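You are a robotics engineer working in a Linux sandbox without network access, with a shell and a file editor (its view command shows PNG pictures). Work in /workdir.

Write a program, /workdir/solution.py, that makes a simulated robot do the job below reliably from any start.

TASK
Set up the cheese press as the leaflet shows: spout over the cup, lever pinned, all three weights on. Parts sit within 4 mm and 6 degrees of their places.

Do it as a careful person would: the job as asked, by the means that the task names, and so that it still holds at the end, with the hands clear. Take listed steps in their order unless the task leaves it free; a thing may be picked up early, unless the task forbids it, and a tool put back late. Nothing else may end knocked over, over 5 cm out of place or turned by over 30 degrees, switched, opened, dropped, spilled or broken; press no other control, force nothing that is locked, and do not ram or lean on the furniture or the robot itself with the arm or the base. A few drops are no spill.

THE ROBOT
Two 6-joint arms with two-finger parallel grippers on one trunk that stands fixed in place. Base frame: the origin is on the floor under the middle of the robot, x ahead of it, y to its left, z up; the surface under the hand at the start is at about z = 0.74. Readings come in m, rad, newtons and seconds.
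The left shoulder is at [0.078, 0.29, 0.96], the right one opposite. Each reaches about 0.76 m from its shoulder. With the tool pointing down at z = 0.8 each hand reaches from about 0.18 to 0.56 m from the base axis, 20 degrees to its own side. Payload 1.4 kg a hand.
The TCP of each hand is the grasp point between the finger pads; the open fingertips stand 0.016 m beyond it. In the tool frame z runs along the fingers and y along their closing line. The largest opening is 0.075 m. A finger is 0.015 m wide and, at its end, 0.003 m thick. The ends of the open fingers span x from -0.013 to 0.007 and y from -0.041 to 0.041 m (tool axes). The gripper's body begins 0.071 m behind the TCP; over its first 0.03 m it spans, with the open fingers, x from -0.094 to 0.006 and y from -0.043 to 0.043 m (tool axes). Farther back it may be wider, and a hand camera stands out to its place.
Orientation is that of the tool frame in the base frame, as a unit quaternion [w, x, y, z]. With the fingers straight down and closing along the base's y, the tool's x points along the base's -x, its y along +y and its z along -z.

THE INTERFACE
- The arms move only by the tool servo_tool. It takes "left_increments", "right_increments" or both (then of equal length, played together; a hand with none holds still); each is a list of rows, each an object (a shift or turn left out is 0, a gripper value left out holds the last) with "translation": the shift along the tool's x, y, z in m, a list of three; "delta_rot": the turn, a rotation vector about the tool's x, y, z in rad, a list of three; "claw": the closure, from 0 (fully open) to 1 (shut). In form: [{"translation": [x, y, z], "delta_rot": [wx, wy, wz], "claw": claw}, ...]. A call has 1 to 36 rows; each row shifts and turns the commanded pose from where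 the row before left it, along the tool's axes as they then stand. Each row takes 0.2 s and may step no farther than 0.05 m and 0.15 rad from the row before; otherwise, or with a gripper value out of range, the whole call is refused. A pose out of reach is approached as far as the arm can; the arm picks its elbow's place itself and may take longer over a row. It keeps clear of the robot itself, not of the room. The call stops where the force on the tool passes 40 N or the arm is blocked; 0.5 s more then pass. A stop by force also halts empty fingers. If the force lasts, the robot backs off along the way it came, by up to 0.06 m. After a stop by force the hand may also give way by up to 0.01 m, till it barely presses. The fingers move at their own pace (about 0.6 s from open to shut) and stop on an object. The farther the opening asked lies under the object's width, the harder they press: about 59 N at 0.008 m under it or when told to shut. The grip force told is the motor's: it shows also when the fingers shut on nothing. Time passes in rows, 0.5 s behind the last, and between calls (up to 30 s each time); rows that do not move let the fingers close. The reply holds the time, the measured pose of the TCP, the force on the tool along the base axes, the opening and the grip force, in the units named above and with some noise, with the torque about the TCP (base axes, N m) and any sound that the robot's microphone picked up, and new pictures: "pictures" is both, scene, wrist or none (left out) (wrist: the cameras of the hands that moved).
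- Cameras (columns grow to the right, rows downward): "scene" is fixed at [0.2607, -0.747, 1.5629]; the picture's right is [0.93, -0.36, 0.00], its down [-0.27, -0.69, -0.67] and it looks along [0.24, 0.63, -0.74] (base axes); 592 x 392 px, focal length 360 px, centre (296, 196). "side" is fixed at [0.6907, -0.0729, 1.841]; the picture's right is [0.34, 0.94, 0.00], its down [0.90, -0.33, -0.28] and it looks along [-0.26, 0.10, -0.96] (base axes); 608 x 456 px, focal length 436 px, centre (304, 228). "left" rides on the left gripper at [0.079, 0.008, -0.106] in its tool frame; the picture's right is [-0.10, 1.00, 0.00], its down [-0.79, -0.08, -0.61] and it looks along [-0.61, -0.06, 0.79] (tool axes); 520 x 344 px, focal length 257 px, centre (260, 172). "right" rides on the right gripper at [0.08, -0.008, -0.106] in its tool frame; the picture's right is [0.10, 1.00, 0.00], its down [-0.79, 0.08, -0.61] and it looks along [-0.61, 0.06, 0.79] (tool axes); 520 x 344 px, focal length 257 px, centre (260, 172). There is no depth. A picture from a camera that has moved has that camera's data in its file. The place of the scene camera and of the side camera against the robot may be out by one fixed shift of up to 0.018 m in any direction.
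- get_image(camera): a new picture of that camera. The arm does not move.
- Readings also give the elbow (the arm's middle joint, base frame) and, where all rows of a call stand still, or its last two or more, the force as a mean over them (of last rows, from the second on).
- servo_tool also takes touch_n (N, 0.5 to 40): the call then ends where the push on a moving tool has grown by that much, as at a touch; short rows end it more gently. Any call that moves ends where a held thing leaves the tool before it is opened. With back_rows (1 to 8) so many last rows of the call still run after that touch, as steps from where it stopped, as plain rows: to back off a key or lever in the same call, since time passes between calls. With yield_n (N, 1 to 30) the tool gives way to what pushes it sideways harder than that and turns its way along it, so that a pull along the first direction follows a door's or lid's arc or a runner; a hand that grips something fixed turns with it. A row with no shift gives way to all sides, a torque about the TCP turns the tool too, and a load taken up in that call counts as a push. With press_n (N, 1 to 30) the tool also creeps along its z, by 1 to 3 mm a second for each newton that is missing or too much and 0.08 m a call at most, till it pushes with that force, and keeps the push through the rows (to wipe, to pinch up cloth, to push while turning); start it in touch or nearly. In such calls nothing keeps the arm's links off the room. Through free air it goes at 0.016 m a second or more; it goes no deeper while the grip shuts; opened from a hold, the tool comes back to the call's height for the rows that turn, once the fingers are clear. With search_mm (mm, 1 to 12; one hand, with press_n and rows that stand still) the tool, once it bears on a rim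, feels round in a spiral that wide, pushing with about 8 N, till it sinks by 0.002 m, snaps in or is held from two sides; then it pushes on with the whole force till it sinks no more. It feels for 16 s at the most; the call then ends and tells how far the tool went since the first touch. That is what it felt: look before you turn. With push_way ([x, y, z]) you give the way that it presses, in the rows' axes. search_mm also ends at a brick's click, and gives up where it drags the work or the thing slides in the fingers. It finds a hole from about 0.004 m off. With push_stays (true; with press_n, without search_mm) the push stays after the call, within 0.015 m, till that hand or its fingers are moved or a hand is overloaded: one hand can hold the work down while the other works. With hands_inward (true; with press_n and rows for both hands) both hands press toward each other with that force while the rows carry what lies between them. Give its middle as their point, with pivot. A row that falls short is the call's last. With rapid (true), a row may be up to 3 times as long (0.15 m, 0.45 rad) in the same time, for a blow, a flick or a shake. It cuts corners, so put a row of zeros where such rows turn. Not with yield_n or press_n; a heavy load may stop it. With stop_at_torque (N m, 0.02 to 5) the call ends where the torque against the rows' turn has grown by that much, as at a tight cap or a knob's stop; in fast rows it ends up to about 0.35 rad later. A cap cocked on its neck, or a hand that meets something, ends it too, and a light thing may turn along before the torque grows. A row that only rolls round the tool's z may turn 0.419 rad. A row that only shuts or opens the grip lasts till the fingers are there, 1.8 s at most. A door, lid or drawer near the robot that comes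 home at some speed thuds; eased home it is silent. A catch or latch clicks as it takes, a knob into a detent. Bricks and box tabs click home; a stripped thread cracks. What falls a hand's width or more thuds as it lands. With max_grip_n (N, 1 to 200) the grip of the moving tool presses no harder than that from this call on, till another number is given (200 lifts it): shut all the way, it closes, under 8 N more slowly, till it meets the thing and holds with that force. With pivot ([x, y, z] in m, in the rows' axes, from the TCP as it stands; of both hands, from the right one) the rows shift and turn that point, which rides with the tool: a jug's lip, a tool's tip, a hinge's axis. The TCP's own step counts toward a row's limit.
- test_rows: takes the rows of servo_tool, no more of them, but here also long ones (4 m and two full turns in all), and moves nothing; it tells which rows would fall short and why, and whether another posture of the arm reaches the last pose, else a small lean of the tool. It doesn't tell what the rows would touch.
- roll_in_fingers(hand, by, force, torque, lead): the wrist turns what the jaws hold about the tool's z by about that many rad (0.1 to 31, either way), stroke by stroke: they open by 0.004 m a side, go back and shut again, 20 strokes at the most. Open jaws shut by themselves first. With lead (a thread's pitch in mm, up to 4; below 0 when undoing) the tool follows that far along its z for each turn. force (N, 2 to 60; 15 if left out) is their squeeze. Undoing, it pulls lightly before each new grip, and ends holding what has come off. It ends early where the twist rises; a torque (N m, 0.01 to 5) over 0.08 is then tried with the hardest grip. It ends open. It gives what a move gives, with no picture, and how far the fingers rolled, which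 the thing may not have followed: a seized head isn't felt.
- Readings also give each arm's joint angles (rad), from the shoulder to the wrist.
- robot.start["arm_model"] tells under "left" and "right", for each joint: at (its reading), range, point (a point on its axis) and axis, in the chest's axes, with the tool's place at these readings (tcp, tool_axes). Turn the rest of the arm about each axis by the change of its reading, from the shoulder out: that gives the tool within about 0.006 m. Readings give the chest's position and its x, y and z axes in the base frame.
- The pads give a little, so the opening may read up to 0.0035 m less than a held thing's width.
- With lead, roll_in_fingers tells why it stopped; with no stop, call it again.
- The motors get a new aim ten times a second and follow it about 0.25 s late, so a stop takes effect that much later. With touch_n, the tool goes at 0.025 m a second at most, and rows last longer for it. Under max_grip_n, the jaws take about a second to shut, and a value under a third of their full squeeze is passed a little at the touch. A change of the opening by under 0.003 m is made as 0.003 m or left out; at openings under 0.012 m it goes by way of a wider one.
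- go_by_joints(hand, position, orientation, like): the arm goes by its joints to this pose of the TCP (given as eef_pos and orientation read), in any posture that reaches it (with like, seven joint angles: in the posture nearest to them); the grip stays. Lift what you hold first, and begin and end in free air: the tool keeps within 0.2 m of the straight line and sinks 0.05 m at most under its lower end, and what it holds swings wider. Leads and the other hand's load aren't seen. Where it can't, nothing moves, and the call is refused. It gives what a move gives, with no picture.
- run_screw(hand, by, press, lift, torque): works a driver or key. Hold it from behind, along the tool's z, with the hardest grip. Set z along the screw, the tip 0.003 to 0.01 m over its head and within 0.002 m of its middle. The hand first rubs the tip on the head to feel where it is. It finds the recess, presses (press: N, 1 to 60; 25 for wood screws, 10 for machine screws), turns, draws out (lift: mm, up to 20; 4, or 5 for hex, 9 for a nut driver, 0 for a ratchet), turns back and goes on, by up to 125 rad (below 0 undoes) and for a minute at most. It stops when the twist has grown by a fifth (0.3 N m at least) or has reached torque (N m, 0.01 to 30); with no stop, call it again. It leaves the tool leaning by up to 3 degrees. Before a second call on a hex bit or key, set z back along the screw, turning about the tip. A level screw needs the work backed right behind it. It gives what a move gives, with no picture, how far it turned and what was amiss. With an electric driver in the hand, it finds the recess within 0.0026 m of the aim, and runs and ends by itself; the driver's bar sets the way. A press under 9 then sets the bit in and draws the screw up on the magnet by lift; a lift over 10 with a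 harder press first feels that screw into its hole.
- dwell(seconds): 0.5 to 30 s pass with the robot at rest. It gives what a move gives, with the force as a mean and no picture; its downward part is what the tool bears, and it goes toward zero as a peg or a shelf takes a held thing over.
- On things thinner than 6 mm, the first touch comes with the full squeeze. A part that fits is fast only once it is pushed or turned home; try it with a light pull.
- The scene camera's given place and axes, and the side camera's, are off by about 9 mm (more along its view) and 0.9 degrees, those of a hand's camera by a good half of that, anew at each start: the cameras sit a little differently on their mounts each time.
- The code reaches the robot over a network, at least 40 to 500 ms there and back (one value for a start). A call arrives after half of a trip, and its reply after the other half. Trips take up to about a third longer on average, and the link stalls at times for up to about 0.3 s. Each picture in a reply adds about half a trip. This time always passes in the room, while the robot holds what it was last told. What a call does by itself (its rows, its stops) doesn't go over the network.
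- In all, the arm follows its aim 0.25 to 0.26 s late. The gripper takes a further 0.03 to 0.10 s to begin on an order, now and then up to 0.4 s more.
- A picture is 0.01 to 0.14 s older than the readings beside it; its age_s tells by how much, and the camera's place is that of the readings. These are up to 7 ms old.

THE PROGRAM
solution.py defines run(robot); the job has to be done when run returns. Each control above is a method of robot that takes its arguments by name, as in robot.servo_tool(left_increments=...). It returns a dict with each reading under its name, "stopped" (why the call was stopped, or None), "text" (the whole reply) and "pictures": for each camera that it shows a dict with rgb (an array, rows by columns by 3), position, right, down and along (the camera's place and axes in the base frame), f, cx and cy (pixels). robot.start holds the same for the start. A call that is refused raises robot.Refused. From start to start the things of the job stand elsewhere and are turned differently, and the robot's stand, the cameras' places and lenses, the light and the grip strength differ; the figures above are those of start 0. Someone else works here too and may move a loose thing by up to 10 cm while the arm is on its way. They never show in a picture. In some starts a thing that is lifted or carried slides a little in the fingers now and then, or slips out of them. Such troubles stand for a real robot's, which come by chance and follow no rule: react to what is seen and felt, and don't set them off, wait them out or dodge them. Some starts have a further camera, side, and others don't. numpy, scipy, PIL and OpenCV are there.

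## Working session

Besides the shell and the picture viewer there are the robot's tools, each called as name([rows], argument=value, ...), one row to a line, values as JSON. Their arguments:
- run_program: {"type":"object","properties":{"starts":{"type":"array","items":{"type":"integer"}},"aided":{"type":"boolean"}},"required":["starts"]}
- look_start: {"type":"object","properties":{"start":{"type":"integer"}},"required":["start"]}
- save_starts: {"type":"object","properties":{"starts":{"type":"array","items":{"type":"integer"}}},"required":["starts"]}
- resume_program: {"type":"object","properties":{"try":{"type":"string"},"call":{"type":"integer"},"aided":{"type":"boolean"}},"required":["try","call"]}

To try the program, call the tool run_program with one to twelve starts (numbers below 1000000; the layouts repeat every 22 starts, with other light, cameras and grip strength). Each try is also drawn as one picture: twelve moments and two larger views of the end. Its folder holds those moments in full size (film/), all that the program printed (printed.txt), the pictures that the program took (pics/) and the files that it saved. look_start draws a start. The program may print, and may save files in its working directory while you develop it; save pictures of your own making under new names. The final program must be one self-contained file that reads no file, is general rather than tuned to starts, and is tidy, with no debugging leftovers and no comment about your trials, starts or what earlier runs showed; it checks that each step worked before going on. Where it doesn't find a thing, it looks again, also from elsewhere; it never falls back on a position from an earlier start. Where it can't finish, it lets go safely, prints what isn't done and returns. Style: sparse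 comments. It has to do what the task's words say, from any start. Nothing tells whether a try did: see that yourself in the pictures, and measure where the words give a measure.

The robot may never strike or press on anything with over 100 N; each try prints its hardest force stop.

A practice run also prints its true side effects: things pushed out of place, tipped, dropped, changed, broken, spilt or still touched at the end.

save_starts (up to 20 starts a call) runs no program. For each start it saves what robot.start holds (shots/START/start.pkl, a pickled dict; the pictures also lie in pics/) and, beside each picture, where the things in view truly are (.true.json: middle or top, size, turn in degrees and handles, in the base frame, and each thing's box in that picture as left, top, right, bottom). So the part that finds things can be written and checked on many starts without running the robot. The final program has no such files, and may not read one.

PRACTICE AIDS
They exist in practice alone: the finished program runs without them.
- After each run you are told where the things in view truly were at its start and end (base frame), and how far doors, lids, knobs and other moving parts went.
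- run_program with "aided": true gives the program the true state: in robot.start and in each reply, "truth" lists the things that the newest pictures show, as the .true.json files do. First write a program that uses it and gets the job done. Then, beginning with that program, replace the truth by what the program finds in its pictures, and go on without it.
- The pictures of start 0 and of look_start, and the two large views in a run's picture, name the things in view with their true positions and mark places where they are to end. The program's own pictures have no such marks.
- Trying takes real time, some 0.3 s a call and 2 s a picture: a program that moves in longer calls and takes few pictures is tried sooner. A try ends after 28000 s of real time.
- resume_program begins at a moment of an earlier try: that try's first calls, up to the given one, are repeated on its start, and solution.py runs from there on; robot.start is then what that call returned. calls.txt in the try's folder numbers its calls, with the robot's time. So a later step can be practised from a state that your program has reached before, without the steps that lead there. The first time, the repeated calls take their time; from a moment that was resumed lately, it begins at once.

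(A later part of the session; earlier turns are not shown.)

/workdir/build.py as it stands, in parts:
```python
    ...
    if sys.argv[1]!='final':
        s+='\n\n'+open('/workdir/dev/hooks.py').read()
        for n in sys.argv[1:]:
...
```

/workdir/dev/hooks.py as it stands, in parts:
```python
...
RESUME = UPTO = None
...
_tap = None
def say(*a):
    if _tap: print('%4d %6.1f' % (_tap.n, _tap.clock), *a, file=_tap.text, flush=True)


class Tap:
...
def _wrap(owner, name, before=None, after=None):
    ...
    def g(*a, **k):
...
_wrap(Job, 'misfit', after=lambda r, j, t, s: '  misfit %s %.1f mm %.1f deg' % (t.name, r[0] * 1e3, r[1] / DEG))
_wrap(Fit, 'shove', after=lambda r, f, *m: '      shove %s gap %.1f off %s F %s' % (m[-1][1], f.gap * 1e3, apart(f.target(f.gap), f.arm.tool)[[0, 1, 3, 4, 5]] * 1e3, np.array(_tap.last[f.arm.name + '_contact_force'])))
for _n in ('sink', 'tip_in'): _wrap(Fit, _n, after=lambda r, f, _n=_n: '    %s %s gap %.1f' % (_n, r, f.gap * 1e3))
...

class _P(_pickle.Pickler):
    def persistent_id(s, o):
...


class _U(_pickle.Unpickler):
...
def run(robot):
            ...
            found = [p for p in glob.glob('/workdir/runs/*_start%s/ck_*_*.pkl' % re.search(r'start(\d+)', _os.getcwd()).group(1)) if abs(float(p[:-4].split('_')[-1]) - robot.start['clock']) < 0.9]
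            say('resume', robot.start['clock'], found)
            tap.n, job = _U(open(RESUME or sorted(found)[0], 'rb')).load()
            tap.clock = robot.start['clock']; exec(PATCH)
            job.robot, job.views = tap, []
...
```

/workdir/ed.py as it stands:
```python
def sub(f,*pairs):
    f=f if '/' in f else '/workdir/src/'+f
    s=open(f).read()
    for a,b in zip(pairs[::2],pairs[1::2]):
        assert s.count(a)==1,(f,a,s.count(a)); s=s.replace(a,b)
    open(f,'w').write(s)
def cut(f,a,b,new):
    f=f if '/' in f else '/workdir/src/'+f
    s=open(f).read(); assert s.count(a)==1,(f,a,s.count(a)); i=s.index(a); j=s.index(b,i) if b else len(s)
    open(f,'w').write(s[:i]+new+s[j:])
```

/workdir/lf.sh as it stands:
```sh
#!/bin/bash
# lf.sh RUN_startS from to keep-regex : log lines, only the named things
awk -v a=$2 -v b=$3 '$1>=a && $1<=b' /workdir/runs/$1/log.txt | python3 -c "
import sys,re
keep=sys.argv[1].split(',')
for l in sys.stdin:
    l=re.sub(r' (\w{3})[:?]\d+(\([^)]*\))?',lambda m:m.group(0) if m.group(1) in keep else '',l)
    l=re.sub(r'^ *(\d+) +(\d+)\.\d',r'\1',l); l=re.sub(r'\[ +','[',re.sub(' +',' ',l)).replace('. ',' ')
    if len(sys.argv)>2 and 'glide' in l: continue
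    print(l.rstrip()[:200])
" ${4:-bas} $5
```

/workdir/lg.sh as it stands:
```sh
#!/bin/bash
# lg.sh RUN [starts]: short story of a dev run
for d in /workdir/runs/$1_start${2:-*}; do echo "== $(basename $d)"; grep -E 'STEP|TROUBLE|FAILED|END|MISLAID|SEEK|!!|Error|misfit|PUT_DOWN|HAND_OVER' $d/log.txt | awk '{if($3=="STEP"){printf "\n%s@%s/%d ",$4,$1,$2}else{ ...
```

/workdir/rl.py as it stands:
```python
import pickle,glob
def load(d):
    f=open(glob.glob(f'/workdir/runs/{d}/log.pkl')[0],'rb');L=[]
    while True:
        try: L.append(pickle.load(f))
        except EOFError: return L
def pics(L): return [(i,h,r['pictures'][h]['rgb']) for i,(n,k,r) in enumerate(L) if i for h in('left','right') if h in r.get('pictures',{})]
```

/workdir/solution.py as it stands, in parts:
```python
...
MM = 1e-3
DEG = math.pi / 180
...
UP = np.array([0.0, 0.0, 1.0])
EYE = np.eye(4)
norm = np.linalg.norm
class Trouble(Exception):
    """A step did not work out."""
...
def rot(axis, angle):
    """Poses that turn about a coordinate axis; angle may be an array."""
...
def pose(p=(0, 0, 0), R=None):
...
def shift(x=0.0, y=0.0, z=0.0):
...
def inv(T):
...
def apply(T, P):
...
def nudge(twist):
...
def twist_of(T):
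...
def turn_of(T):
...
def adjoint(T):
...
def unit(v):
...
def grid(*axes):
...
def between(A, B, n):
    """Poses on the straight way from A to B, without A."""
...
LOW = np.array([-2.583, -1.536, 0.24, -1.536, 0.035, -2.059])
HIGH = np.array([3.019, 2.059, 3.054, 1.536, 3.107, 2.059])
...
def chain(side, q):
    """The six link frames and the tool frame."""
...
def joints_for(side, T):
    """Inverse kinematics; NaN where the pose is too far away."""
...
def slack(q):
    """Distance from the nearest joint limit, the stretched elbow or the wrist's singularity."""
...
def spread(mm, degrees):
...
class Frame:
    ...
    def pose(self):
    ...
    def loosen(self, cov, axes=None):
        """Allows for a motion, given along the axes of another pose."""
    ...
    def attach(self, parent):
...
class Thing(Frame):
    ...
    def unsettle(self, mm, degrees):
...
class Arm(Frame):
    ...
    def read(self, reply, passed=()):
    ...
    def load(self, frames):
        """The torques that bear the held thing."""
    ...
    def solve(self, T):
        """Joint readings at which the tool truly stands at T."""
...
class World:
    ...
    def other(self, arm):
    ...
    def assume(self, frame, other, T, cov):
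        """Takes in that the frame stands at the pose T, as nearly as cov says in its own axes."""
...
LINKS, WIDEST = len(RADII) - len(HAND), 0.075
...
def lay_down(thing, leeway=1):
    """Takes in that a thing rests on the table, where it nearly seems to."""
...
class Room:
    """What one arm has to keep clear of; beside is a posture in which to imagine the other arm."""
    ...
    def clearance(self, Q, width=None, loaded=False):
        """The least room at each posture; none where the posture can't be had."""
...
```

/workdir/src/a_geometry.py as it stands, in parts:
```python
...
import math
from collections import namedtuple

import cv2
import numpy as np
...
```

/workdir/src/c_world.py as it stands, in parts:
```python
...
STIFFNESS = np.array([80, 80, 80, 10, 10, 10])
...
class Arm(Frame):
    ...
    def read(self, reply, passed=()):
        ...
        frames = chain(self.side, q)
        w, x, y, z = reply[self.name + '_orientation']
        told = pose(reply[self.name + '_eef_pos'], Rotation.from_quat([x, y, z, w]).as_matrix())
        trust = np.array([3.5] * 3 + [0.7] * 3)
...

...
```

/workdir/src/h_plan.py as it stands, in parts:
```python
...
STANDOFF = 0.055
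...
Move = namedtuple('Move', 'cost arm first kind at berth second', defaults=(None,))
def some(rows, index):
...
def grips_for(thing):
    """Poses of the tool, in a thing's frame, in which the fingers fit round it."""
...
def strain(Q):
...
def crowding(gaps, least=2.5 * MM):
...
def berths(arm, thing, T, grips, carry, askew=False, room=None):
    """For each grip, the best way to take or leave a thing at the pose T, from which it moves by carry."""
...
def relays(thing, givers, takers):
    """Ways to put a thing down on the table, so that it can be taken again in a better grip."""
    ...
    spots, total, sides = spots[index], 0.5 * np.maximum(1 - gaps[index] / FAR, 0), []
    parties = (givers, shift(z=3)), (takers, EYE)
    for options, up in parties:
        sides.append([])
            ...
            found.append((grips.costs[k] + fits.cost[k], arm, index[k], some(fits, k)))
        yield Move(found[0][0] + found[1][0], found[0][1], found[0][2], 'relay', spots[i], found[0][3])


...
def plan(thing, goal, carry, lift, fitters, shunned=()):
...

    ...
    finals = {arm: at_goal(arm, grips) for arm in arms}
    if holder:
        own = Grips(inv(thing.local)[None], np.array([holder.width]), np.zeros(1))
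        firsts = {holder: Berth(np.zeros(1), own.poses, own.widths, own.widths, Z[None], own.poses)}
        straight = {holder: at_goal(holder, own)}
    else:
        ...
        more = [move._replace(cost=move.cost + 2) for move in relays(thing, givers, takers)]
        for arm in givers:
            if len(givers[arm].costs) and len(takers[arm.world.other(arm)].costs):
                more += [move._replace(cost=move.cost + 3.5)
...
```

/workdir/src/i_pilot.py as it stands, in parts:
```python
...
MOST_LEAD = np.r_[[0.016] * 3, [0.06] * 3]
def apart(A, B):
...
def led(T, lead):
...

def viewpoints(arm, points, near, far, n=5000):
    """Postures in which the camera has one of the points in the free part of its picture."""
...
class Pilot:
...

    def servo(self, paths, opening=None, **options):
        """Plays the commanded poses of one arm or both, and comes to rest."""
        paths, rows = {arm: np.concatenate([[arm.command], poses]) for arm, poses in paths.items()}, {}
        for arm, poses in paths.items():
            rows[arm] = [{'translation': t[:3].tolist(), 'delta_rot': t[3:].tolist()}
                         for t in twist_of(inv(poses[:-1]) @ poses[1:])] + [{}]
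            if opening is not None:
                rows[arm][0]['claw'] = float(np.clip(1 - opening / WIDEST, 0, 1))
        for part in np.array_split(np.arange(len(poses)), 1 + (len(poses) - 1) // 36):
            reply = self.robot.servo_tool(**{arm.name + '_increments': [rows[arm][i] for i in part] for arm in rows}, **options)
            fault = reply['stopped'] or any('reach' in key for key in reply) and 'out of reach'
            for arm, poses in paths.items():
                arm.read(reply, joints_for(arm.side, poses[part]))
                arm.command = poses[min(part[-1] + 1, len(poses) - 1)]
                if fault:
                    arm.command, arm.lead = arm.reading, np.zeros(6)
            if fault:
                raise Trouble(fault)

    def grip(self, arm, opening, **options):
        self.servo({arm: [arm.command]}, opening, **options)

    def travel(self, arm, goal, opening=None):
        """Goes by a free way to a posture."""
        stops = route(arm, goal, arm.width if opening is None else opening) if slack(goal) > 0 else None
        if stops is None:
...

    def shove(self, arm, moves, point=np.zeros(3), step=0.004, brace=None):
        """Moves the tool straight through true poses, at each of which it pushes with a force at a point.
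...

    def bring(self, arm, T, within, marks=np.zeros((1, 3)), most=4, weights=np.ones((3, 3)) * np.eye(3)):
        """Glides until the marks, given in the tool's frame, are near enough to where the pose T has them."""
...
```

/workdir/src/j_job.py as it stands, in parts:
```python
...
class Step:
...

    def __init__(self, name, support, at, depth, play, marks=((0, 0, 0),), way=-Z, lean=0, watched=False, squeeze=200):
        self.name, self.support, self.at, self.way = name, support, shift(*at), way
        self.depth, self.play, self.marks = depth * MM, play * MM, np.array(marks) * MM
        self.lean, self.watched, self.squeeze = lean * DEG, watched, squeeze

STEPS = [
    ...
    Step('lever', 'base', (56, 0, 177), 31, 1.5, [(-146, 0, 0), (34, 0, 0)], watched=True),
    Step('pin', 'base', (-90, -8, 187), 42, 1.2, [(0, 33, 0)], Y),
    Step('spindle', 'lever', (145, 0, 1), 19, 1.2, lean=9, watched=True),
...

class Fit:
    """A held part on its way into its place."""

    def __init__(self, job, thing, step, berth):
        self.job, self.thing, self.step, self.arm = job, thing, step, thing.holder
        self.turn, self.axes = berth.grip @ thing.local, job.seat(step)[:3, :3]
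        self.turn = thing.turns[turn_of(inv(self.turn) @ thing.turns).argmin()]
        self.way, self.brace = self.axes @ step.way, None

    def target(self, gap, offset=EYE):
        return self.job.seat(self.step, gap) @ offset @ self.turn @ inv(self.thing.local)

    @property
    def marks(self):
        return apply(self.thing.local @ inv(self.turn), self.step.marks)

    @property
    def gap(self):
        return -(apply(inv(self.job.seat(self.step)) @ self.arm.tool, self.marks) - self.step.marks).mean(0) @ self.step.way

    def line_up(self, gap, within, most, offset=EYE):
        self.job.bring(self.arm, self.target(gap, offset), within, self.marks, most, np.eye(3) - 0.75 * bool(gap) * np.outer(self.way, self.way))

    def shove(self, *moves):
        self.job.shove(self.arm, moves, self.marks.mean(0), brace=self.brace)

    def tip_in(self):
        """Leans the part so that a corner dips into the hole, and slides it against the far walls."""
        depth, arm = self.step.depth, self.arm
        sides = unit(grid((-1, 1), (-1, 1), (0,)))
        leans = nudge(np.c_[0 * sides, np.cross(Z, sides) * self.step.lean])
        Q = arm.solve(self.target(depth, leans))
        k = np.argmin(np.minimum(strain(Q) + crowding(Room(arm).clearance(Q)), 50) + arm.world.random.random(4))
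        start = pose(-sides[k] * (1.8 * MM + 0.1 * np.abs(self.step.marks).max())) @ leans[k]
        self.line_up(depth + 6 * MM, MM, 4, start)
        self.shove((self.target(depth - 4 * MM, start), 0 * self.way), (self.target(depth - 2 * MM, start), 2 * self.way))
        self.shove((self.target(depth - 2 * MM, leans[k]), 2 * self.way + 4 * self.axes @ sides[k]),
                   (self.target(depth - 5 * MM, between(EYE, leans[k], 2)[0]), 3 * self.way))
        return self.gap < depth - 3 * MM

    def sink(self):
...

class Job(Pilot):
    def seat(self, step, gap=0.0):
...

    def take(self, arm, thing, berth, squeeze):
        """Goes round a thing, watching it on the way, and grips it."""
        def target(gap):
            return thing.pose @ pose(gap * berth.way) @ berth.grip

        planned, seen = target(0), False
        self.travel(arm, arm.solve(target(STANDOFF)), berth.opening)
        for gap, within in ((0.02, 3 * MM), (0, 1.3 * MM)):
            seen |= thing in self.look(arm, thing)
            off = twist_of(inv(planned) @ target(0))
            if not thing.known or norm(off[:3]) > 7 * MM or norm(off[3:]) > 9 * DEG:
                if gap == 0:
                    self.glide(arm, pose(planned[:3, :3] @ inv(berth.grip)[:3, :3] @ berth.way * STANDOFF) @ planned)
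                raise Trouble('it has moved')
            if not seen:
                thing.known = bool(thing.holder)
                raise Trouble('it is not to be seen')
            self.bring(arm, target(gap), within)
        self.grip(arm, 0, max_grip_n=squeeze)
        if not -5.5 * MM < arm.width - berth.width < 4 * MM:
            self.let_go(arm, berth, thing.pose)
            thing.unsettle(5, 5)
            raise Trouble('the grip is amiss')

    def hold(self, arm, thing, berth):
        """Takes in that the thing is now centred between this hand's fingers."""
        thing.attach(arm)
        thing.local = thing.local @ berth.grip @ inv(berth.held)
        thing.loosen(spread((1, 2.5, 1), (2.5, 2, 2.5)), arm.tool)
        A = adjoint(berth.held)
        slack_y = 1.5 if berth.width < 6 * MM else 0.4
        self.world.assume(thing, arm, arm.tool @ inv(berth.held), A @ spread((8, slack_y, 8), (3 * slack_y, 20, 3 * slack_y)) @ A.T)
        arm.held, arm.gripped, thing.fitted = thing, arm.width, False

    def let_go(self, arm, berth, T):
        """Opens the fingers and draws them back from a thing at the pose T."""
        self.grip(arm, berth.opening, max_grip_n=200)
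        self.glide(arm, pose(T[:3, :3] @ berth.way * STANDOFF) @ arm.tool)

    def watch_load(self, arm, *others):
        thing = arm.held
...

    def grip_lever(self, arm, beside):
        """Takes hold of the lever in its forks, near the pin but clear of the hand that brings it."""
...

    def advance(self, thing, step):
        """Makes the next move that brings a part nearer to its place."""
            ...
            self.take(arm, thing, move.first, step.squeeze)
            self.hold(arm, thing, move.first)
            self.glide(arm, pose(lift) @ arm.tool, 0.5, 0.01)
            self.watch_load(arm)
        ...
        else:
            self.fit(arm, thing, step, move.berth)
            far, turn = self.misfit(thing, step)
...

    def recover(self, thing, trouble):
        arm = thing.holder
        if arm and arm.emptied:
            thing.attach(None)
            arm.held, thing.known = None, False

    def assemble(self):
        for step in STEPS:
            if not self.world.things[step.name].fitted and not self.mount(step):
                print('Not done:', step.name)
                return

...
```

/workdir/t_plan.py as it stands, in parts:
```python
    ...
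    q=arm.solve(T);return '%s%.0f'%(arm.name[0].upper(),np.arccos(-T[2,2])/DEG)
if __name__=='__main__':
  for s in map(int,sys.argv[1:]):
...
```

```bash
cd /workdir && cp -r src /tmp/src_ctx5 && python - <<'E'
from ed import *
cut('i_pilot.py','    def shove(self','    def bring(','''    def shove(self, moves, step=0.004):
        """Moves tools straight through true poses, at each of which they push with a force at a point of theirs."""
        paths = {arm: [arm.command] for arm in moves[0]}
        for move in moves:
            aims = {}
            for arm, (T, *push) in move.items():
                q = arm.solve(T)
                if slack(q) < -0.04:
                    raise Trouble('out of reach')
                aims[arm] = led(arm.aim(q, *push), arm.lead)
            change = norm(np.reshape([apart(paths[arm][-1], aims[arm]) for arm in aims], (-1, 2, 3)), axis=2)
            for arm, aim in aims.items():
                paths[arm] += list(between(paths[arm][-1], aim, 1 + int((change / (step, 0.06)).max())))
        self.servo({arm: poses[1:] for arm, poses in paths.items()})

    def glide(self, arm, T, learn=0.7, step=0.014):
        """Moves the tool straight toward a true pose, and learns by how much the command has to lead."""
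        self.shove([{arm: (T,)}], step)
        arm.lead = np.clip(arm.lead + learn * (apart(arm.aim(arm.q), arm.command) - arm.lead), -MOST_LEAD, MOST_LEAD)

''')
cut('i_pilot.py','    def servo(self','    def grip(','''    def servo(self, paths, opening=None, **options):
        """Plays the commanded poses of one arm or both, and comes to rest."""
        paths, rows = {arm: np.concatenate([[arm.command], within_limits(arm, poses)]) for arm, poses in paths.items()}, {}
        for arm, poses in paths.items():
            rows[arm] = [{'translation': t[:3].tolist(), 'delta_rot': t[3:].tolist()}
                         for t in twist_of(inv(poses[:-1]) @ poses[1:])] + [{}]
            if opening is not None:
                rows[arm][0]['claw'] = float(np.clip(1 - opening / WIDEST, 0, 1))
        for part in np.array_split(np.arange(len(poses)), 1 + (len(poses) - 1) // 36):
            try:
                reply = self.robot.servo_tool(**{arm.name + '_increments': [rows[arm][i] for i in part] for arm in rows}, **options)
            except self.robot.Refused as refusal:
                raise Trouble(refusal)
            fault = reply['stopped'] or any('reach' in key for key in reply) and 'out of reach'
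            for arm in self.world.arms:
                arm.width = reply[arm.name + '_width']
            for arm, poses in paths.items():
                arm.read(reply, joints_for(arm.side, poses[part]))
                arm.command = poses[min(part[-1] + 1, len(poses) - 1)]
                if fault:
                    arm.command, arm.lead = arm.reading, np.zeros(6)
            if fault:
                raise Trouble(fault)

''')
sub('i_pilot.py','def viewpoints(','''def within_limits(arm, poses):
    Q = joints_for(arm.side, np.array(poses))
    if np.isnan(Q).any():
        raise Trouble('out of reach')
    return chain(arm.side, np.clip(Q, LOW + 0.01, HIGH - 0.01))[6]


def viewpoints(''')
cut('j_job.py','class Fit:','class Job(','''class Fit:
    """A held part on its way into its place."""

    def __init__(self, job, thing, step, berth):
        self.job, self.thing, self.step, self.berth = job, thing, step, berth
        self.arm, self.other = thing.holder, job.world.other(thing.holder)
        self.support, self.watched = job.world.things[step.support], False
        self.turn = thing.turns[turn_of(inv(berth.grip @ thing.local) @ thing.turns).argmin()]
        self.axes = job.seat(step)[:3, :3]
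        self.way = self.axes @ step.way

    def target(self, gap, offset=EYE):
        return self.job.seat(self.step, gap) @ offset @ self.turn @ inv(self.thing.local)

    @property
    def marks(self):
        return apply(self.thing.local @ inv(self.turn), self.step.marks)

    @property
    def gap(self):
        return -(apply(inv(self.job.seat(self.step)) @ self.arm.tool, self.marks) - self.step.marks).mean(0) @ self.step.way

    def line_up(self, gap, within, most, offset=EYE):
        weights = np.eye(3) - 0.75 * bool(gap) * np.outer(self.way, self.way)
        self.job.bring(self.arm, self.target(gap, offset), within, self.marks, most, weights)

    def move(self, gap, offset=EYE, push=0.0, sideways=np.zeros(3)):
        return {self.arm: (self.target(gap, offset), push * self.way + self.axes @ sideways, self.marks.mean(0))}

    def observe(self):
        self.support.unsettle((0.15, 0.15, 0.05), (0.02, 0.02, 0.05))
        wanted = [self.support] + [self.other.held] * bool(self.other.held)
        self.job.watch_load(self.arm, *wanted)
        if self.watched:
            self.job.look(self.other, self.thing, *wanted)

    def tip_in(self):
        """Leans the part so that a corner dips into the hole, and slides it against the far walls."""
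        depth, arm = self.step.depth, self.arm
        sides = unit(grid((-1, 1), (-1, 1), (0,)))
        leans = nudge(np.c_[0 * sides, np.cross(Z, sides) * self.step.lean])
        Q = arm.solve(self.target(depth, leans))
        k = np.argmin(np.minimum(strain(Q) + crowding(Room(arm).clearance(Q)), 50) + arm.world.random.random(4))
        start = pose(-sides[k] * (1.8 * MM + 0.1 * np.abs(self.step.marks).max())) @ leans[k]
        self.line_up(depth + 6 * MM, MM, 4, start)
        self.job.shove([self.move(depth - 4 * MM, start), self.move(depth - 2 * MM, start, 2)])
        self.job.shove([self.move(depth - 2 * MM, leans[k], 2, 4 * sides[k]),
                        self.move(depth - 5 * MM, between(EYE, leans[k], 2)[0], 3)])
        return self.gap < depth - 3 * MM

    def sway(self, gap, push, side):
        """A move that swings the part's tip to one side, about the mouth of the hole."""
        step = self.step
        mouth = pose(step.marks.mean(0) - step.way * max(step.depth - gap, 0))
        swing = nudge(np.r_[0, 0, 0, np.cross(step.way, side) * 1.5 * DEG])
        return self.move(gap, mouth @ swing @ inv(mouth), push, step.sway * side)

    def press(self, push, wiggle=False):
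        gap, across = self.gap - np.sign(push) * 2 * MM, np.cross(self.step.way, X)
        angles = self.arm.world.random.uniform(0, 7) + 1.05 * np.arange(8 * wiggle)
        moves = [self.sway(gap, push, math.cos(a) * across + math.sin(a) * X) for a in angles]
        self.job.shove(moves + [self.move(gap, EYE, push)], 0.006)
        self.job.shove([self.move(self.gap - np.sign(push) * MM)], 0.006)

    def slide(self, goal):
        """Moves the part in or out, pressing and wiggling where it sticks; tells whether it got to that gap."""
        sign, stalls = np.sign(self.gap - goal), 0
        for _ in range(24):
            before, lead = self.gap, self.arm.lead
            left = sign * (before - goal)
            if left < 2.5 * MM or stalls > 4:
                break
            if stalls:
                self.press(sign * max(stalls, 2), stalls > 1)
            else:
                stride = min(11 * MM, max(6 * MM, left - 3 * MM), left + 2 * MM)
                self.job.glide(self.arm, self.target(before - sign * stride), 0.5, 4 * MM)
                if sign * (before - self.gap) < 0.5 * stride:
                    self.arm.lead = lead
            stalls = 0 if sign * (before - self.gap) > 1.5 * MM else stalls + 1
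        return left < 2.5 * MM

    def sink(self):
        home = self.slide(0)
        if home:
            self.press(1.5)
        return home

    def prepare(self, again):
        if self.step.watched or again:
            self.watched |= self.job.spot(self.other, self.thing, self.step, self.job.seat(self.step, self.step.depth) @ self.turn)

    def enter(self):
        step = self.step
        self.line_up(step.depth + 9 * MM, 2 * MM, 2)
        self.observe()
        lead = self.arm.lead
        if not step.lean:
            self.line_up(step.depth + 4 * MM, 0.5 * step.play, 5)
        if not step.lean or self.tip_in():
            self.sink()
        for last in (False, True):
            self.arm.lead = lead
            self.job.glide(self.arm, self.arm.tool, 0)
            self.observe()
            if last or not 3 * MM < self.gap < step.depth - 3 * MM or not self.sink():
                return self.gap < 3 * MM

    def withdraw(self):
        """Draws the part out again, or leaves it where it is stuck."""
        if self.slide(self.step.depth + 6 * MM):
            self.job.glide(self.arm, self.target(self.step.depth + HOVER), 0.3, 0.008)
        else:
            self.job.set_free(self.arm, self.berth, self.job.world.base)
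            raise Trouble('it is stuck')

    def run(self):
        job = self.job
        job.travel(self.arm, self.arm.solve(self.target(self.step.depth + HOVER)))
        self.observe()
        for attempt in range(4):
            try:
                self.prepare(attempt)
                if self.enter():
                    break
            except Trouble:
                if not self.arm.emptied and self.gap < self.step.depth + 3 * MM:
                    self.withdraw()
                raise
            self.withdraw()
        else:
            raise Trouble('it does not go in')
        job.set_free(self.arm, self.berth, job.world.base)
        for arm in (self.arm, self.other)[:1 + self.watched]:
            job.look(arm, self.thing, self.support)


class PinFit(Fit):
    """The other hand holds the lever level until the pin has passed through it."""

    def prepare(self, again):
        job, lever = self.job, self.job.world.things['lever']
        if not lever.holder:
            grips, room = grips_for(lever), Room(self.other, [lever], self.arm.solve(self.target(0)))
            fits = berths(self.other, lever, lever.pose, grips, 0.01 * UP, room=room)
            cost = fits.cost + 6 * np.abs(fits.grip[:, 0, 3] + 0.1)
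            if np.isinf(cost.min()):
                raise Trouble('the lever cannot be held')
            job.take(self.other, lever, some(fits, cost.argmin()), 200)
        self.lever, self.watched = Fit(job, lever, LEVER, self.other.berth), True
        for _ in range(2):
            self.observe()
            self.lever.line_up(0, 0.7 * MM, 3)

    def sway(self, gap, push, side):
        move, hole = super().sway(gap, push, side), LEVER.marks[0]
        if self.other.held and gap < 36 * MM:
            seesaw = shift(-56) @ rot(1, side[2] * 2.5 * MM / (-0.056 - hole[0])) @ shift(56)
            move.update(self.lever.move(0, seesaw, 0, 2.5 * side[0] * X))
        return move

    def sink(self):
        if self.other.held:
            if not self.slide(19 * MM):
                return False
            self.job.set_free(self.other, self.other.berth, self.job.world.base)
            self.other.world.things['lever'].fitted = True
        return super().sink()


''')
cut('j_job.py','    def take(self','    def let_go(','''    def take(self, arm, thing, berth, squeeze):
        """Goes round a thing, watching it on the way, and grips it; a hand that holds it lets go."""
        def target(gap):
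            return thing.pose @ pose(gap * berth.way) @ berth.grip

        planned, seen, giver = target(0), False, thing.holder
        self.travel(arm, arm.solve(target(STANDOFF)), berth.opening)
        for gap, within in ((0.02, 3 * MM), (0, 1.3 * MM)):
            seen |= thing in self.look(arm, thing)
            off = twist_of(inv(planned) @ target(0))
            if not thing.known or norm(off[:3]) > 7 * MM or norm(off[3:]) > 9 * DEG:
                if gap == 0:
                    self.glide(arm, pose(planned[:3, :3] @ inv(berth.grip)[:3, :3] @ berth.way * STANDOFF) @ planned)
                raise Trouble('it has moved')
            if not seen:
                thing.known = bool(thing.holder)
                raise Trouble('it is not to be seen')
            self.bring(arm, target(gap), within)
        self.grip(arm, 0, max_grip_n=squeeze)
        T = thing.pose
        if not -5.5 * MM < arm.width - berth.width < 4 * MM:
            self.let_go(arm, berth, T)
            thing.unsettle(5, 5)
            raise Trouble('the grip is amiss')
        if giver:
            self.grip(giver, giver.berth.opening, max_grip_n=200)
            giver.held = None
        self.hold(arm, thing, berth)
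        if giver:
            self.let_go(giver, giver.berth, T)

    def hold(self, arm, thing, berth):
        """Takes in that the thing is now centred between this hand's fingers."""
        thing.attach(arm)
        thing.local = thing.local @ berth.grip @ inv(berth.held)
        thing.loosen(spread((1, 2.5, 1), (2.5, 2, 2.5)), arm.tool)
        A = adjoint(berth.held)
        slack_y = 1.5 if berth.width < 6 * MM else 0.4
        self.world.assume(thing, arm, arm.tool @ inv(berth.held), A @ spread((8, slack_y, 8), (3 * slack_y, 20, 3 * slack_y)) @ A.T)
        arm.held, arm.gripped, arm.berth, thing.fitted = thing, arm.width, berth, False

''')
cut('j_job.py','    def grip_lever(','    def advance(','''    def set_free(self, arm, berth, parent=None):
        thing, arm.held = arm.held, None
        T = arm.tool @ inv(berth.grip)
        self.glide(arm, arm.tool, 0)
        thing.attach(parent)
        thing.unsettle(1, 1.5)
        self.let_go(arm, berth, T)

    def put_down(self, arm, thing, T, berth):
        """Sets the held thing on the table at the pose T."""
        turn = berth.grip @ thing.local
        self.travel(arm, arm.solve(shift(z=35) @ T @ berth.grip))
        self.watch_load(arm)
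        self.bring(arm, shift(z=8) @ T @ turn @ inv(thing.local), 2 * MM)
        self.glide(arm, shift(z=-6) @ T @ turn @ inv(thing.local), 0, 4 * MM)
        self.set_free(arm, berth)
        lay_down(thing, 2)
        self.look(arm, thing)

    def hand_over(self, giver, thing, move, squeeze):
        self.travel(giver, giver.solve(move.at @ inv(thing.local)))
        self.watch_load(giver)
        giver.berth = move.berth
        self.take(self.world.other(giver), thing, move.second, squeeze)

''')
sub('j_job.py',"""            self.hold(arm, thing, move.first)
""","","self.fit(arm, thing, step, move.berth)","(PinFit if thing.kind == 'pin' else Fit)(self, thing, step, move.berth).run()",
"lean=0, watched=False, squeeze=200):","lean=0, watched=False, squeeze=200, sway=2.5):",
"self.lean, self.watched, self.squeeze = lean * DEG, watched, squeeze","self.lean, self.watched, self.squeeze, self.sway = lean * DEG, watched, squeeze, sway",
"[(0, 33, 0)], Y),","[(0, 33, 0)], Y, sway=1.5),")
cut('j_job.py','    def recover(','    def assemble(','''    def recover(self, thing, trouble):
        for arm in self.world.arms:
            held = arm.held
            if held and arm.emptied:
                held.attach(None)
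                arm.held, held.known = None, False
            elif held and held is not thing:
                self.set_free(arm, arm.berth, self.world.base)
                held.fitted = True

''')
sub('h_plan.py',"""    parties = (givers, shift(z=3)), (takers, EYE)
""","""    parties = [(givers, shift(z=3)), (takers, EYE)][:1 + bool(takers)]
""","yield Move(found[0][0] + found[1][0], found","yield Move(sum(option[0] for option in found), found",
"""        for arm in givers:
            if len(givers[arm].costs) and""","""        if holder:
            more += [move._replace(cost=move.cost + 30) for move in itertools.islice(relays(thing, givers, {}), 3)]
        for arm in givers:
            if len(givers[arm].costs) and""")
h='/workdir/dev/hooks.py'
cut(h,"_wrap(Fit, 'shove'","class _P(","""def _fitlog(f): return 'gap %.1f off %s F %s' % (f.gap * 1e3, apart(f.target(f.gap), f.arm.tool) * 1e3, np.array(_tap.last[f.arm.name + '_contact_force']))
_wrap(Pilot, 'shove', after=lambda r, j, m, *a: '      shove F %s' % [np.array(_tap.last[x.name + '_contact_force']) for x in m[0]] if len(next(iter(m[-1].values()))) > 1 and next(iter(m[-1].values()))[1].any() else None)
_wrap(Fit, 'press', after=lambda r, f, *a: '      press %s %s' % (a, _fitlog(f)))
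for _n in ('slide', 'tip_in', 'enter'): _wrap(Fit, _n, after=lambda r, f, *a, _n=_n: '    %s %s %s' % (_n, r, _fitlog(f)))
_wrap(Fit, 'run', lambda f: '  FIT %s %s' % (f.thing.name, f.arm.name))
_wrap(Fit, 'withdraw', lambda f: '  WITHDRAW %s gap %.1f' % (f.thing.name, f.gap * 1e3))
for _n in ('take', 'put_down', 'hand_over'): _wrap(Job, _n, lambda j, a, t, *x, _n=_n: '  %s %s %s' % (_n.upper(), t.name, a.name))


""")
sub(h,"    if _tap: print(","    if _tap and a[0] is not None: print(",
"""            say('resume', robot.start['clock'], found)
            tap.n, job = _U(open(RESUME or sorted(found)[0], 'rb')).load()
""","""            tap.n, job = min((_U(open(p, 'rb')).load() for p in ([RESUME] if RESUME else found)), key=lambda c: sum(norm(a.q - np.delete(robot.start[a.name + '_joint angles'], 2)) for a in c[1].world.arms))
            say('resume', robot.start['clock'], [norm(a.q - np.delete(robot.start[a.name + '_joint angles'], 2)) for a in job.world.arms])
""")
E
sed -i 's/misfit|PUT_DOWN/misfit|WITHDRAW|PUT_DOWN/' lg.sh; python build.py dev LIMIT=1300; python -m pyflakes solution.py 2>&1 | head
```

```text
2320 lines
python3.13: No module named pyflakes
```

```bash
cd /workdir && python - <<'E'
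from ed import *
sub('j_job.py',"self.job.shove(moves + [self.move(gap, EYE, push)], 0.006)","self.job.shove(moves + [self.sway(gap, push, 0 * X)], 0.006)",
"""            move.update(self.lever.move(0, seesaw, 0, 2.5 * side[0] * X))""","""            move.update(self.lever.move(0, shift(3 * side[0]) @ seesaw))""",
"""        if self.slide(self.step.depth + 6 * MM):
            self.job.glide(self.arm, self.target(self.step.depth + HOVER), 0.3, 0.008)
        else:
            self.job.set_free(self.arm, self.berth, self.job.world.base)
            raise Trouble('it is stuck')
""","""        with suppress(Trouble):
            if self.slide(self.step.depth + 6 * MM):
                return self.job.glide(self.arm, self.target(self.step.depth + HOVER), 0.3, 0.008)
        self.job.set_free(self.arm, self.berth, self.job.world.base)
        raise Trouble('it is stuck')
""")
sub('a_geometry.py',"from collections import namedtuple\n","from collections import namedtuple\nfrom contextlib import suppress\n")
E
python build.py dev LIMIT=1300; cat t_smoke.py | head -70
```

```text
2321 lines
from lv import *
r=next(records('009_start0'))[3]; w=World(r); a=w.right; print(a.rest, a.torques(chain(1,a.home)), jacobian(1,chain(1,a.home)).T@np.r_[chain(1,a.home)[6][2,:3],0,0,0], twisting(1,chain(1,a.home),UP,np.zeros(3)))
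print(a.aim(np.array([a.q,a.home])).shape)
```

```bash
cd /workdir && cat S.py dv.py | head -60 && cat > t_mock.py <<'E'
"""t_mock.py L...: the whole job on a kinematic stand-in, without vision; prints troubles"""
from t_plan import *
import S as M, traceback
V=os.environ.get('V')
class Mock:
    class Refused(Exception): pass
    def __init__(s,job): s.job=job; s.clock=0; s.cmd={a:chain(a.side,a.q)[6] for a in job.world.arms}; s.width={a:.075 for a in job.world.arms}; s.q={a:a.q for a in job.world.arms}
    def servo_tool(s,max_grip_n=None,**k):
        r={'stopped':None}
        assert len({len(v) for v in k.values()})==1
        for a in s.cmd:
            for row in k.get(a.name+'_increments',[]):
                t=np.r_[row.get('translation',[0]*3),row.get('delta_rot',[0]*3)]
                if norm(t[:3])>.05 or norm(t[3:])>.15: raise s.Refused('step %s'%t)
                s.cmd[a]=s.cmd[a]@nudge(t); q=joints_for(a.side,s.cmd[a])
                if not ((q>LOW)&(q<HIGH)).all(): r['reach']=1; break
                s.q[a]=q-a.load(chain(a.side,q))/STIFFNESS
                if 'claw' in row: s.width[a]=.075*(1-row['claw']) or s.job.expect
            T=chain(a.side,s.q[a])[6]; x,y,z,w=Rotation.from_matrix(T[:3,:3]).as_quat()
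            r.update({a.name+'_joint angles':np.insert(s.q[a],2,0),a.name+'_eef_pos':T[:3,3],a.name+'_orientation':[w,x,y,z],a.name+'_width':s.width[a]})
        s.clock+=.2*len(next(iter(k.values())))+.9
        return r
class MJ(Job):
    def look(s,arm,*wanted):
        for t in wanted: t.share=.9
        s.robot.clock+=.3; return list(wanted)
    def take(s,arm,thing,berth,*a):
        s.expect=berth.width; s.say('take',thing,arm); return super().take(arm,thing,berth,*a)
    def recover(s,thing,e): s.out.append('TROUBLE %s: %s @%s'%(thing.name,e,'<'.join(f.name for f in traceback.extract_tb(e.__traceback__)[:0:-1][:4]))); super().recover(thing,e)
    def put_down(s,arm,thing,*a): s.say('down',thing,arm); return super().put_down(arm,thing,*a)
    def say(s,what,thing,arm):
        if V: s.out.append('%s %s %s %.0f'%(what,thing.name[:3],arm.name[0],s.robot.clock))
    def inspect(s): return []
Fit.press=(lambda f: lambda s,push,wiggle=False: f(s,push*1e-3,wiggle))(Fit.press)
_mv=Fit.move
Fit.move=lambda s,gap,offset=EYE,push=0.,sideways=np.zeros(3): _mv(s,gap,offset,push*1e-3,sideways*1e-3)
def mock(s):
    w=world_of(s); j=MJ.__new__(MJ); j.robot=type('R',(),{'start':tl.start(s)}); MJ.__init__(j,j.robot); j.world=w; j.out=[]
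    for a in w.arms: a.command=a.reading=chain(a.side,a.q)[6]; a.width=.075
    j.robot=Mock(j); return j
if __name__=='__main__':
  for s in map(int,sys.argv[1:]):
    t0=time.process_time(); j=mock(s)
    for t in j.world.things.values():
        if not t.known: j.out.append('unknown '+t.name)
    try: j.assemble()
    except Exception: j.out.append(traceback.format_exc()[-900:])
    o=[x for i,x in enumerate(j.out) if x not in j.out[:i]]
    print('L%d %.0fs cpu %.0f left %s | '%(s,j.robot.clock,time.process_time()-t0,[st.name for st in STEPS if not j.world.things[st.name].fitted][:1])+' | '.join(o),flush=True)
E
export OMP_NUM_THREADS=1 OPENBLAS_NUM_THREADS=1; V=1 timeout 550 python t_mock.py 0
```

```text
import sys,types,glob
for _f in sorted(glob.glob('/workdir/src/*.py')): exec(compile(open(_f).read(),_f,'exec'))
np.set_printoptions(precision=2,suppress=True,linewidth=170)
from S import *
from rl import *
from mont import mont
import time
NAME={'cheese press base':'base','guide post':'post','cross bar':'bar','plunger':'plunger','press lever':'lever','pivot pin':'pin','weight spindle':'spindle','iron weight':'weight','follower':'follower','whey cup':'cup','curd mold':'mold','drip pan':'pan'}
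def true_poses(things):
    out={};n=0
    for t in sorted(things,key=lambda t:t['centre'][1]):
        k=NAME.get(t['name'])
        if not k: continue
        R=rot(2,t['yaw']*DEG)@rot(1,t['tilt']*DEG);sh=SHAPES[k]
        T=pose(t['centre'])@R@pose(-sh.middle)
        if not t['tilt'] and k!='pin' and abs(T[2,3]-0.74)<0.0016: T[2,3]=0.74
        if k=='weight': n+=1;k+=f' {n}'
        out[k]=T,t['tilt']
    return out
def overlay(view,things,scale=2,beads=False,dots=True):
    im=cv2.resize(view.rgb,None,fx=scale,fy=scale,interpolation=cv2.INTER_CUBIC)
    for t in things:
        s=view.sight(t.shape,t.pose,view.screens(t),most=500)
        if len(s.rows):
            for (u,v),r in zip((s.project(np.zeros(6))[0]+.5)*scale-.5,s.rim): cv2.circle(im,(int(u*16),int(v*16)),15,(0,255,255) if r else (255,0,255),-1,cv2.LINE_AA,4)
    if beads:
        for T in view.fingers:
            for so in FINGER.solids:
                for u,v in view.pixels(apply(inv(view.pose)@T,so.rows[:,0]))*scale: cv2.circle(im,(int(u),int(v)),1,(0,255,0),-1)
    return np.ascontiguousarray(im[::-1,::-1])

PAL=np.array([(0,130,0),(230,200,130),(230,40,20),(255,230,0),(0,0,0),(255,255,255),(0,0,255),(110,50,30),(130,130,130)],np.uint8)
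Not done: pan
L0 246s cpu 15 left ['pan'] | unknown rack | take cup l 0 | take pan l 32 | TROUBLE pan: it is not in its place @advance | take pan l 69 | take pan l 95 | take pan l 120 | take pan l 145 | take pan l 171 | take pan l 196 | take pan l 221
```

```bash
cd /workdir && export OMP_NUM_THREADS=1 OPENBLAS_NUM_THREADS=1; python - <<'E'
from t_mock import *
j=mock(0)
f=Job.misfit
def m(s,t,st):
    r=f(s,t,st); print(t.name,r,twist_of(inv(s.seat(st))@t.pose)*1e3); return r
Job.misfit=m
for n in ('slide','press','line_up'):
    def w(n=n,g=getattr(Fit,n)):
        def h(s,*a):
            r=g(s,*a); print(n,a[:2],r,s.gap*1e3,s.arm.lead*1e3); return r
        setattr(Fit,n,h)
    w()
j.mount(STEPS[0]); j.advance(j.world.things['pan'],STEPS[1]);j.advance(j.world.things['pan'],STEPS[1])
E
```

```text
line_up (0.013200000000000002, 0.002) None 13.188519517528658 [ 0.   -0.    0.   -0.01 -0.01  0.  ]
line_up (0.0082, 0.001) None 8.195233951040773 [ 0.   -0.    0.   -0.01 -0.01  0.  ]
slide (0,) True 2.189491471486921 [ 0.   -0.    0.   -0.01 -0.01  0.  ]
press (1.5,) None -0.8131520747096839 [ 0.   -0.    0.   -0.01 -0.01  0.  ]
cup (np.float64(0.0007890922918749446), 9.591283320693356e-05) [   -0.01     0.04    -0.79     0.08     0.13 -3141.51]
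line_up (0.016, 0.002) None 15.988658495334487 [ 0.04 -0.01  0.01 -0.04 -0.18 -0.04]
line_up (0.011, 0.0006500000000000001) None 10.994848781581828 [ 0.04 -0.01  0.01 -0.04 -0.19 -0.04]
slide (0,) True -2.0037357115173724 [ 0.04 -0.01  0.01 -0.04 -0.19 -0.04]
press (1.5,) None -5.006048133034763 [ 0.04 -0.01  0.01 -0.04 -0.19 -0.04]
pan (np.float64(0.0048482230685924265), np.float64(0.0005068080146613061)) [ 0.    0.12 -4.85  0.45 -0.22  0.08]Traceback (most recent call last):
  File "<stdin>", line 13, in <module>
  File "/workdir/src/j_job.py", line 339, in advance
    raise Trouble('it is not in its place')
S.Trouble: it is not in its place
```

```bash
cd /workdir && export OMP_NUM_THREADS=1 OPENBLAS_NUM_THREADS=1; python - <<'E'
from ed import *
sub('/workdir/t_mock.py',"Fit.press=(lambda f: lambda s,push,wiggle=False: f(s,push*1e-3,wiggle))(Fit.press)","Fit.press=(lambda f: lambda s,push,wiggle=False: (f(s,push*1e-3,True),s.job.glide(s.arm,s.target(0))))(Fit.press)")
E
V=1 timeout 550 python t_mock.py 0
```

```text
L0 655s cpu 23 left [] | unknown rack | take cup l 0 | take pan l 35 | take mol l 75 | take fol l 113 | take pos r 157 | take bar l 214 | take plu r 276 | take lev r 324 | take pin l 377 | down pin l 392 | take pin l 407 | take lev r 426 | take spi r 469 | take wei r 525 | take wei r 571 | take wei r 614
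```

```bash
cd /workdir && export OMP_NUM_THREADS=1 OPENBLAS_NUM_THREADS=1; (python t_mock.py 1 2 3 4 5 6 7 8 9 10 11 > v/mock_a.txt 2>&1 &) ; (python t_mock.py 12 13 14 15 16 17 18 19 20 21 > v/mock_b.txt 2>&1 &); sleep 1; echo started
```

```text
started
```

resume_program(try="012_start0", call=473, aided=true)

```text
start 0: the program ran to its end; ended at 768 s after 72 calls; force stops 0; side effects: press pin is still touched; picture: runs/014_start0/film.png
truly, at the start (base frame, m): cheese press base middle [0.456, 0.08, 0.844], turned -93.0 degrees; whey cup middle [0.269, 0.141, 0.757], turned 34.0 degrees; drip pan middle [0.362, 0.351, 0.75], turned -96.0 degrees; curd mold middle [0.565, 0.394, 0.77], turned -19.0 degrees; follower middle [0.263, -0.025, 0.757], turned -35.0 degrees; guide post middle [0.659, -0.431, 0.831], turned -35.0 degrees; cross bar middle [0.355, -0.249, 0.749], turned -84.0 degrees; plunger middle [0.581, -0.417, 0.78], turned 13.0 degrees; press lever middle [0.431, -0.242, 0.75], turned -86.0 degrees; pivot pin middle [0.259, 0.057, 0.749], turned -86.0 degrees; weight spindle middle [0.568, -0.108, 0.78], turned 150.0 degrees; iron weight middle [0.252, -0.152, 0.748], turned -16.0 degrees; iron weight middle [0.267, -0.25, 0.748], turned -92.0 degrees; iron weight middle [0.281, -0.43, 0.748], turned -65.0 degrees
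truly, at the end (base frame, m): cheese press base middle [0.456, 0.08, 0.844], turned -93.0 degrees; whey cup middle [0.373, 0.085, 0.763], turned 60.0 degrees; drip pan middle [0.469, 0.078, 0.798], turned -93.0 degrees; curd mold middle [0.489, 0.077, 0.822], turned -57.0 degrees; follower middle [0.49, 0.077, 0.847], turned -6.0 degrees; guide post middle [0.482, -0.012, 0.857], turned 87.0 degrees; cross bar middle [0.488, 0.077, 0.889], turned -93.0 degrees; plunger middle [0.488, 0.078, 0.904], turned 87.0 degrees; press lever middle [0.485, 0.022, 0.927], turned -93.0 degrees; pivot pin middle [0.485, 0.168, 0.927], turned -94.0 degrees; weight spindle middle [0.568, -0.108, 0.78], turned 150.0 degrees; iron weight middle [0.252, -0.152, 0.748], turned -16.0 degrees; iron weight middle [0.267, -0.25, 0.748], turned -92.0 degrees; iron weight middle [0.281, -0.43, 0.748], turned -65.0 degrees; leaflet middle [0.776, -0.06, 0.873], turned -86.0 degrees
wrap(Fit, _n, after=lambda r, f, *a, _n=_n: '    %s %s %s' % (_n, r, _fitlog(f)))
                                                                                                                  ~~~~~~~^^^
  File "solution.py", line 2267, in _fitlog
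    def _fitlog(f): return 'gap %.1f off %s F %s' % (f.gap * 1e3, apart(f.target(f.gap), f.arm.tool) * 1e3, np.array(_tap.last[f.arm.name + '_contact_force']))
                                                                                                                     ~~~~~~~~~^^^^^^^^^^^^^^^^^^^^^^^^^^^^^^^
KeyError: 'left_contact_force'
```

```bash
cd /workdir; ./lf.sh 014_start0 500 600 pin,lev | cut -c1-170 | head -70; cat v/mock_a.txt v/mock_b.txt
```

```text
500 travel left (0.393 0.165 0.936) pitch 45
501 look l lev:81(3.4 -10.1 -0.2) pin:89(3.2 -9.7 -0.2)
501 TAKE lever right
502 travel right (0.485 -0.087 0.978) pitch 48
503 look r lev:83(3.4 -10.0 -0.3)
504 glide r off [1.3 0.9 2.8 0.5 -3.6 2.7] lead [-2.5 1.5 -2.8] F [0.7 -0.9 1.6]
505 glide r off [-0.2 0.5 -1.1 -0.9 2 3.1] lead [-2.4 1.2 -2.1] F [-1.3 -0.4 0.3]
506 look r lev:87(3.5 -9.9 -0.3)
507 glide r off [0 0.7 1.5 3.9 -2.5 3.3] lead [-2.4 0.8 -3.1] F [0.3 -0.6 0.4]
508 glide r off [0.3 0.7 -0.5 2.8 0.5 3.4] lead [-2.7 0.5 -2.8] F [-0.8 -0.4 0 ]
509 grip right 0.0 -> 13.5 mm 59 N
510 look l lev:85(4.3 -10.0 -0.0) pin:92(3.0 -9.8 0.7)
511 look r lev:93(3.9 -9.8 0.2) pin:81(3.4 -9.8 0.9)
512 glide r off [0.5 0.7 -1.5 16.3 1.1 1.1] lead [-2.9 -0.3 -1.8] F [-0.9 0.7 -0.4]
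513 glide r off [0.3 0.9 -0 4.7 0.3 0.2] lead [-3.1 -0.9 -1.8] F [-1.1 -0.6 0.1]
514 glide r off [0.3 0.8 -0.1 4.5 -0.4 1.2] lead [-3.4 -1.3 -1.8] F [0.5 -0.7 -0.9]
515 look l lev:90(6.3 -9.5 0.3) pin:88(3.4 -9.9 0.8)
516 look r lev:88(5.3 -9.5 0.9) pin:77(3.6 -9.9 0.9)
517 glide r off [0.7 0.4 0.4 5.6 5.4 -5.5] lead [-3.9 -1.7 -2.2] F [2.4 1.4 0.2]
518 glide r off [1 0.6 0.6 2.1 0.1 -4 ] lead [-4.5 -2.3 -2.6] F [0.9 0.4 1.1]
519 glide r off [1.2 0.7 0.3 2.6 -2.9 -4 ] lead [-5.4 -2.7 -2.7] F [2.1 0.2 0.8]
520 glide l off [-2.8 -0.4 -3.9 2.2 1.6 -2.9] lead [3.6 -1 2.5] F [-1.5 0.2 -0.1]
521 glide l off [0.3 -0.9 0.1 1.5 -0.8 -0.6] lead [3.4 -0.4 2.4] F [0.6 -1.1 -0.3]
522 look l lev:93(7.0 -9.6 -0.2) pin:81(3.6 -10.2 0.4)
523 look r lev:83(5.1 -9.5 0.8) pin?0(3.7 -10.2 0.4)
524 glide l off [-1.7 0.6 -1 1.7 3.4 2.5] lead [4.6 -0.8 3.1] F [-1.7 1.1 -1.7]
525 glide l off [0.3 0.5 0.2 0 1.3 2.1] lead [4.4 -1.1 2.9] F [-0.3 0.7 -0.7]
526 glide l off [0.4 0.4 0.3 -0.1 1.2 2.1] lead [4.1 -1.4 2.7] F [-1.2 -0.9 -1.7]
527 glide l off [1 0.1 -0.3 1 2.8 2.2] lead [3.5 -1.3 3 ] F [-1.7 0.7 -0.8]
528 glide l off [1.7 -0.3 -0.1 -1.7 -0.9 2.4] lead [2.4 -0.9 3.1] F [0.7 0 -0.9]
529 glide l off [-6.6 0.3 -0.7 4.1 8.1 -6.7] lead [5.6 -1.3 3.4] F [-5.1 0.2 0.4]
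530 glide l off [-10.4 0.8 -0.6 6.9 21.4 -10.7] lead [7.6 -1.3 3.4] F [-7.5 0.2 2.3]
531 shove F [array([-1.1, -0.1, -1 ])]
532 press (np.float64(2.0), False) gap 37.1 off [-0 0 -0.1 -1.7 -0.4 -3.4] F [-2.6 0.7 -2.9]
533 glide l off [-2.6 -0 -0.3 0.6 2 -1.4] lead [3.6 -1.1 3.2] F [-0.7 0.4 -0.8]
534 glide l off [-1.8 -0.5 0.2 -0.4 -1.5 0.3] lead [4.5 -0.9 3 ] F [-1.7 0.1 -1.1]
535 glide l off [-0.2 -0.1 -0.5 -1.1 0.7 -0.5] lead [4.6 -0.8 3.3] F [-0.1 0.5 -1.7]
535 slide True gap 18.0 off [-0 -0.1 -0.5 -1.1 0.7 -0.5] F [-0.1 0.5 -1.7]
536 glide r off [-0 0.1 0.1 -2.1 -2.4 -0 ] lead [-5.4 -2.7 -2.7] F [1.8 -0.5 1.3]
537 grip right 46.0 -> 45.5 mm 0 N
538 glide r off [-3.8 -3.3 -10.1 -20.3 14.3 6.8] lead [-2.7 -0.4 4.1] F [0.8 -0.2 -0.8]
539 glide l off [0.6 -0.1 0.1 -1.3 -1 0.5] lead [4.3 -0.7 3.1] F [-1 0.2 -0.8]
540 glide l off [-0.2 -0.2 -0.2 -0.8 -2.4 0.6] lead [4.5 -0.6 3.2] F [-3.7 0.2 -0.8]
540 slide True gap 0.6 off [-0 -0.2 -0.2 -0.8 -2.4 0.6] F [-3.7 0.2 -0.8]
541 shove F [array([-5.8, 0.3, -1 ])]
542 press (1.5,) gap -0.2 off [0 -0.1 -0.2 1 6.4 0 ] F [-2.2 0.2 -0.6]
543 glide l off [-0.2 0.1 0.2 0.5 0.6 0.3] lead [3.4 -0.4 2.4] F [-1.1 -0.3 -1 ]
544 look l lev:89(5.7 -9.7 -0.2) pin:95(3.0 -9.8 -0.1)
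545 look r lev:79(3.4 -9.6 -0.0) pin?0(3.0 -9.8 -0.1)
545 Traceback (most recent call last):
545 END cpu 8 mem 282
L1 704s cpu 29 left [] | unknown rack | TROUBLE lever: no free way @travel<take<take<hand_over
L2 681s cpu 16 left [] | unknown rack
L3 661s cpu 21 left [] | unknown rack
L4 709s cpu 22 left [] | unknown rack
L5 685s cpu 19 left [] | unknown rack
Not done: pin
L6 430s cpu 99 left ['pin'] | unknown rack | TROUBLE pin: no free way @travel<park<advance
L7 743s cpu 21 left [] | unknown rack
L8 674s cpu 22 left [] | unknown rack
L9 729s cpu 25 left [] | unknown rack
L12 718s cpu 20 left [] | unknown rack
Not done: plunger
L13 332s cpu 10 left ['plunger'] | unknown rack | TROUBLE plunger: no way to grip it @plan<advance
Not done: pin
L14 405s cpu 113 left ['pin'] | unknown rack | TROUBLE pin: no free way @travel<park<advance
L15 785s cpu 19 left [] | unknown rack
Not done: post
L16 160s cpu 4 left ['post'] | unknown rack | TROUBLE post: no way to grip it @plan<advance
L17 648s cpu 20 left [] | unknown rack
```

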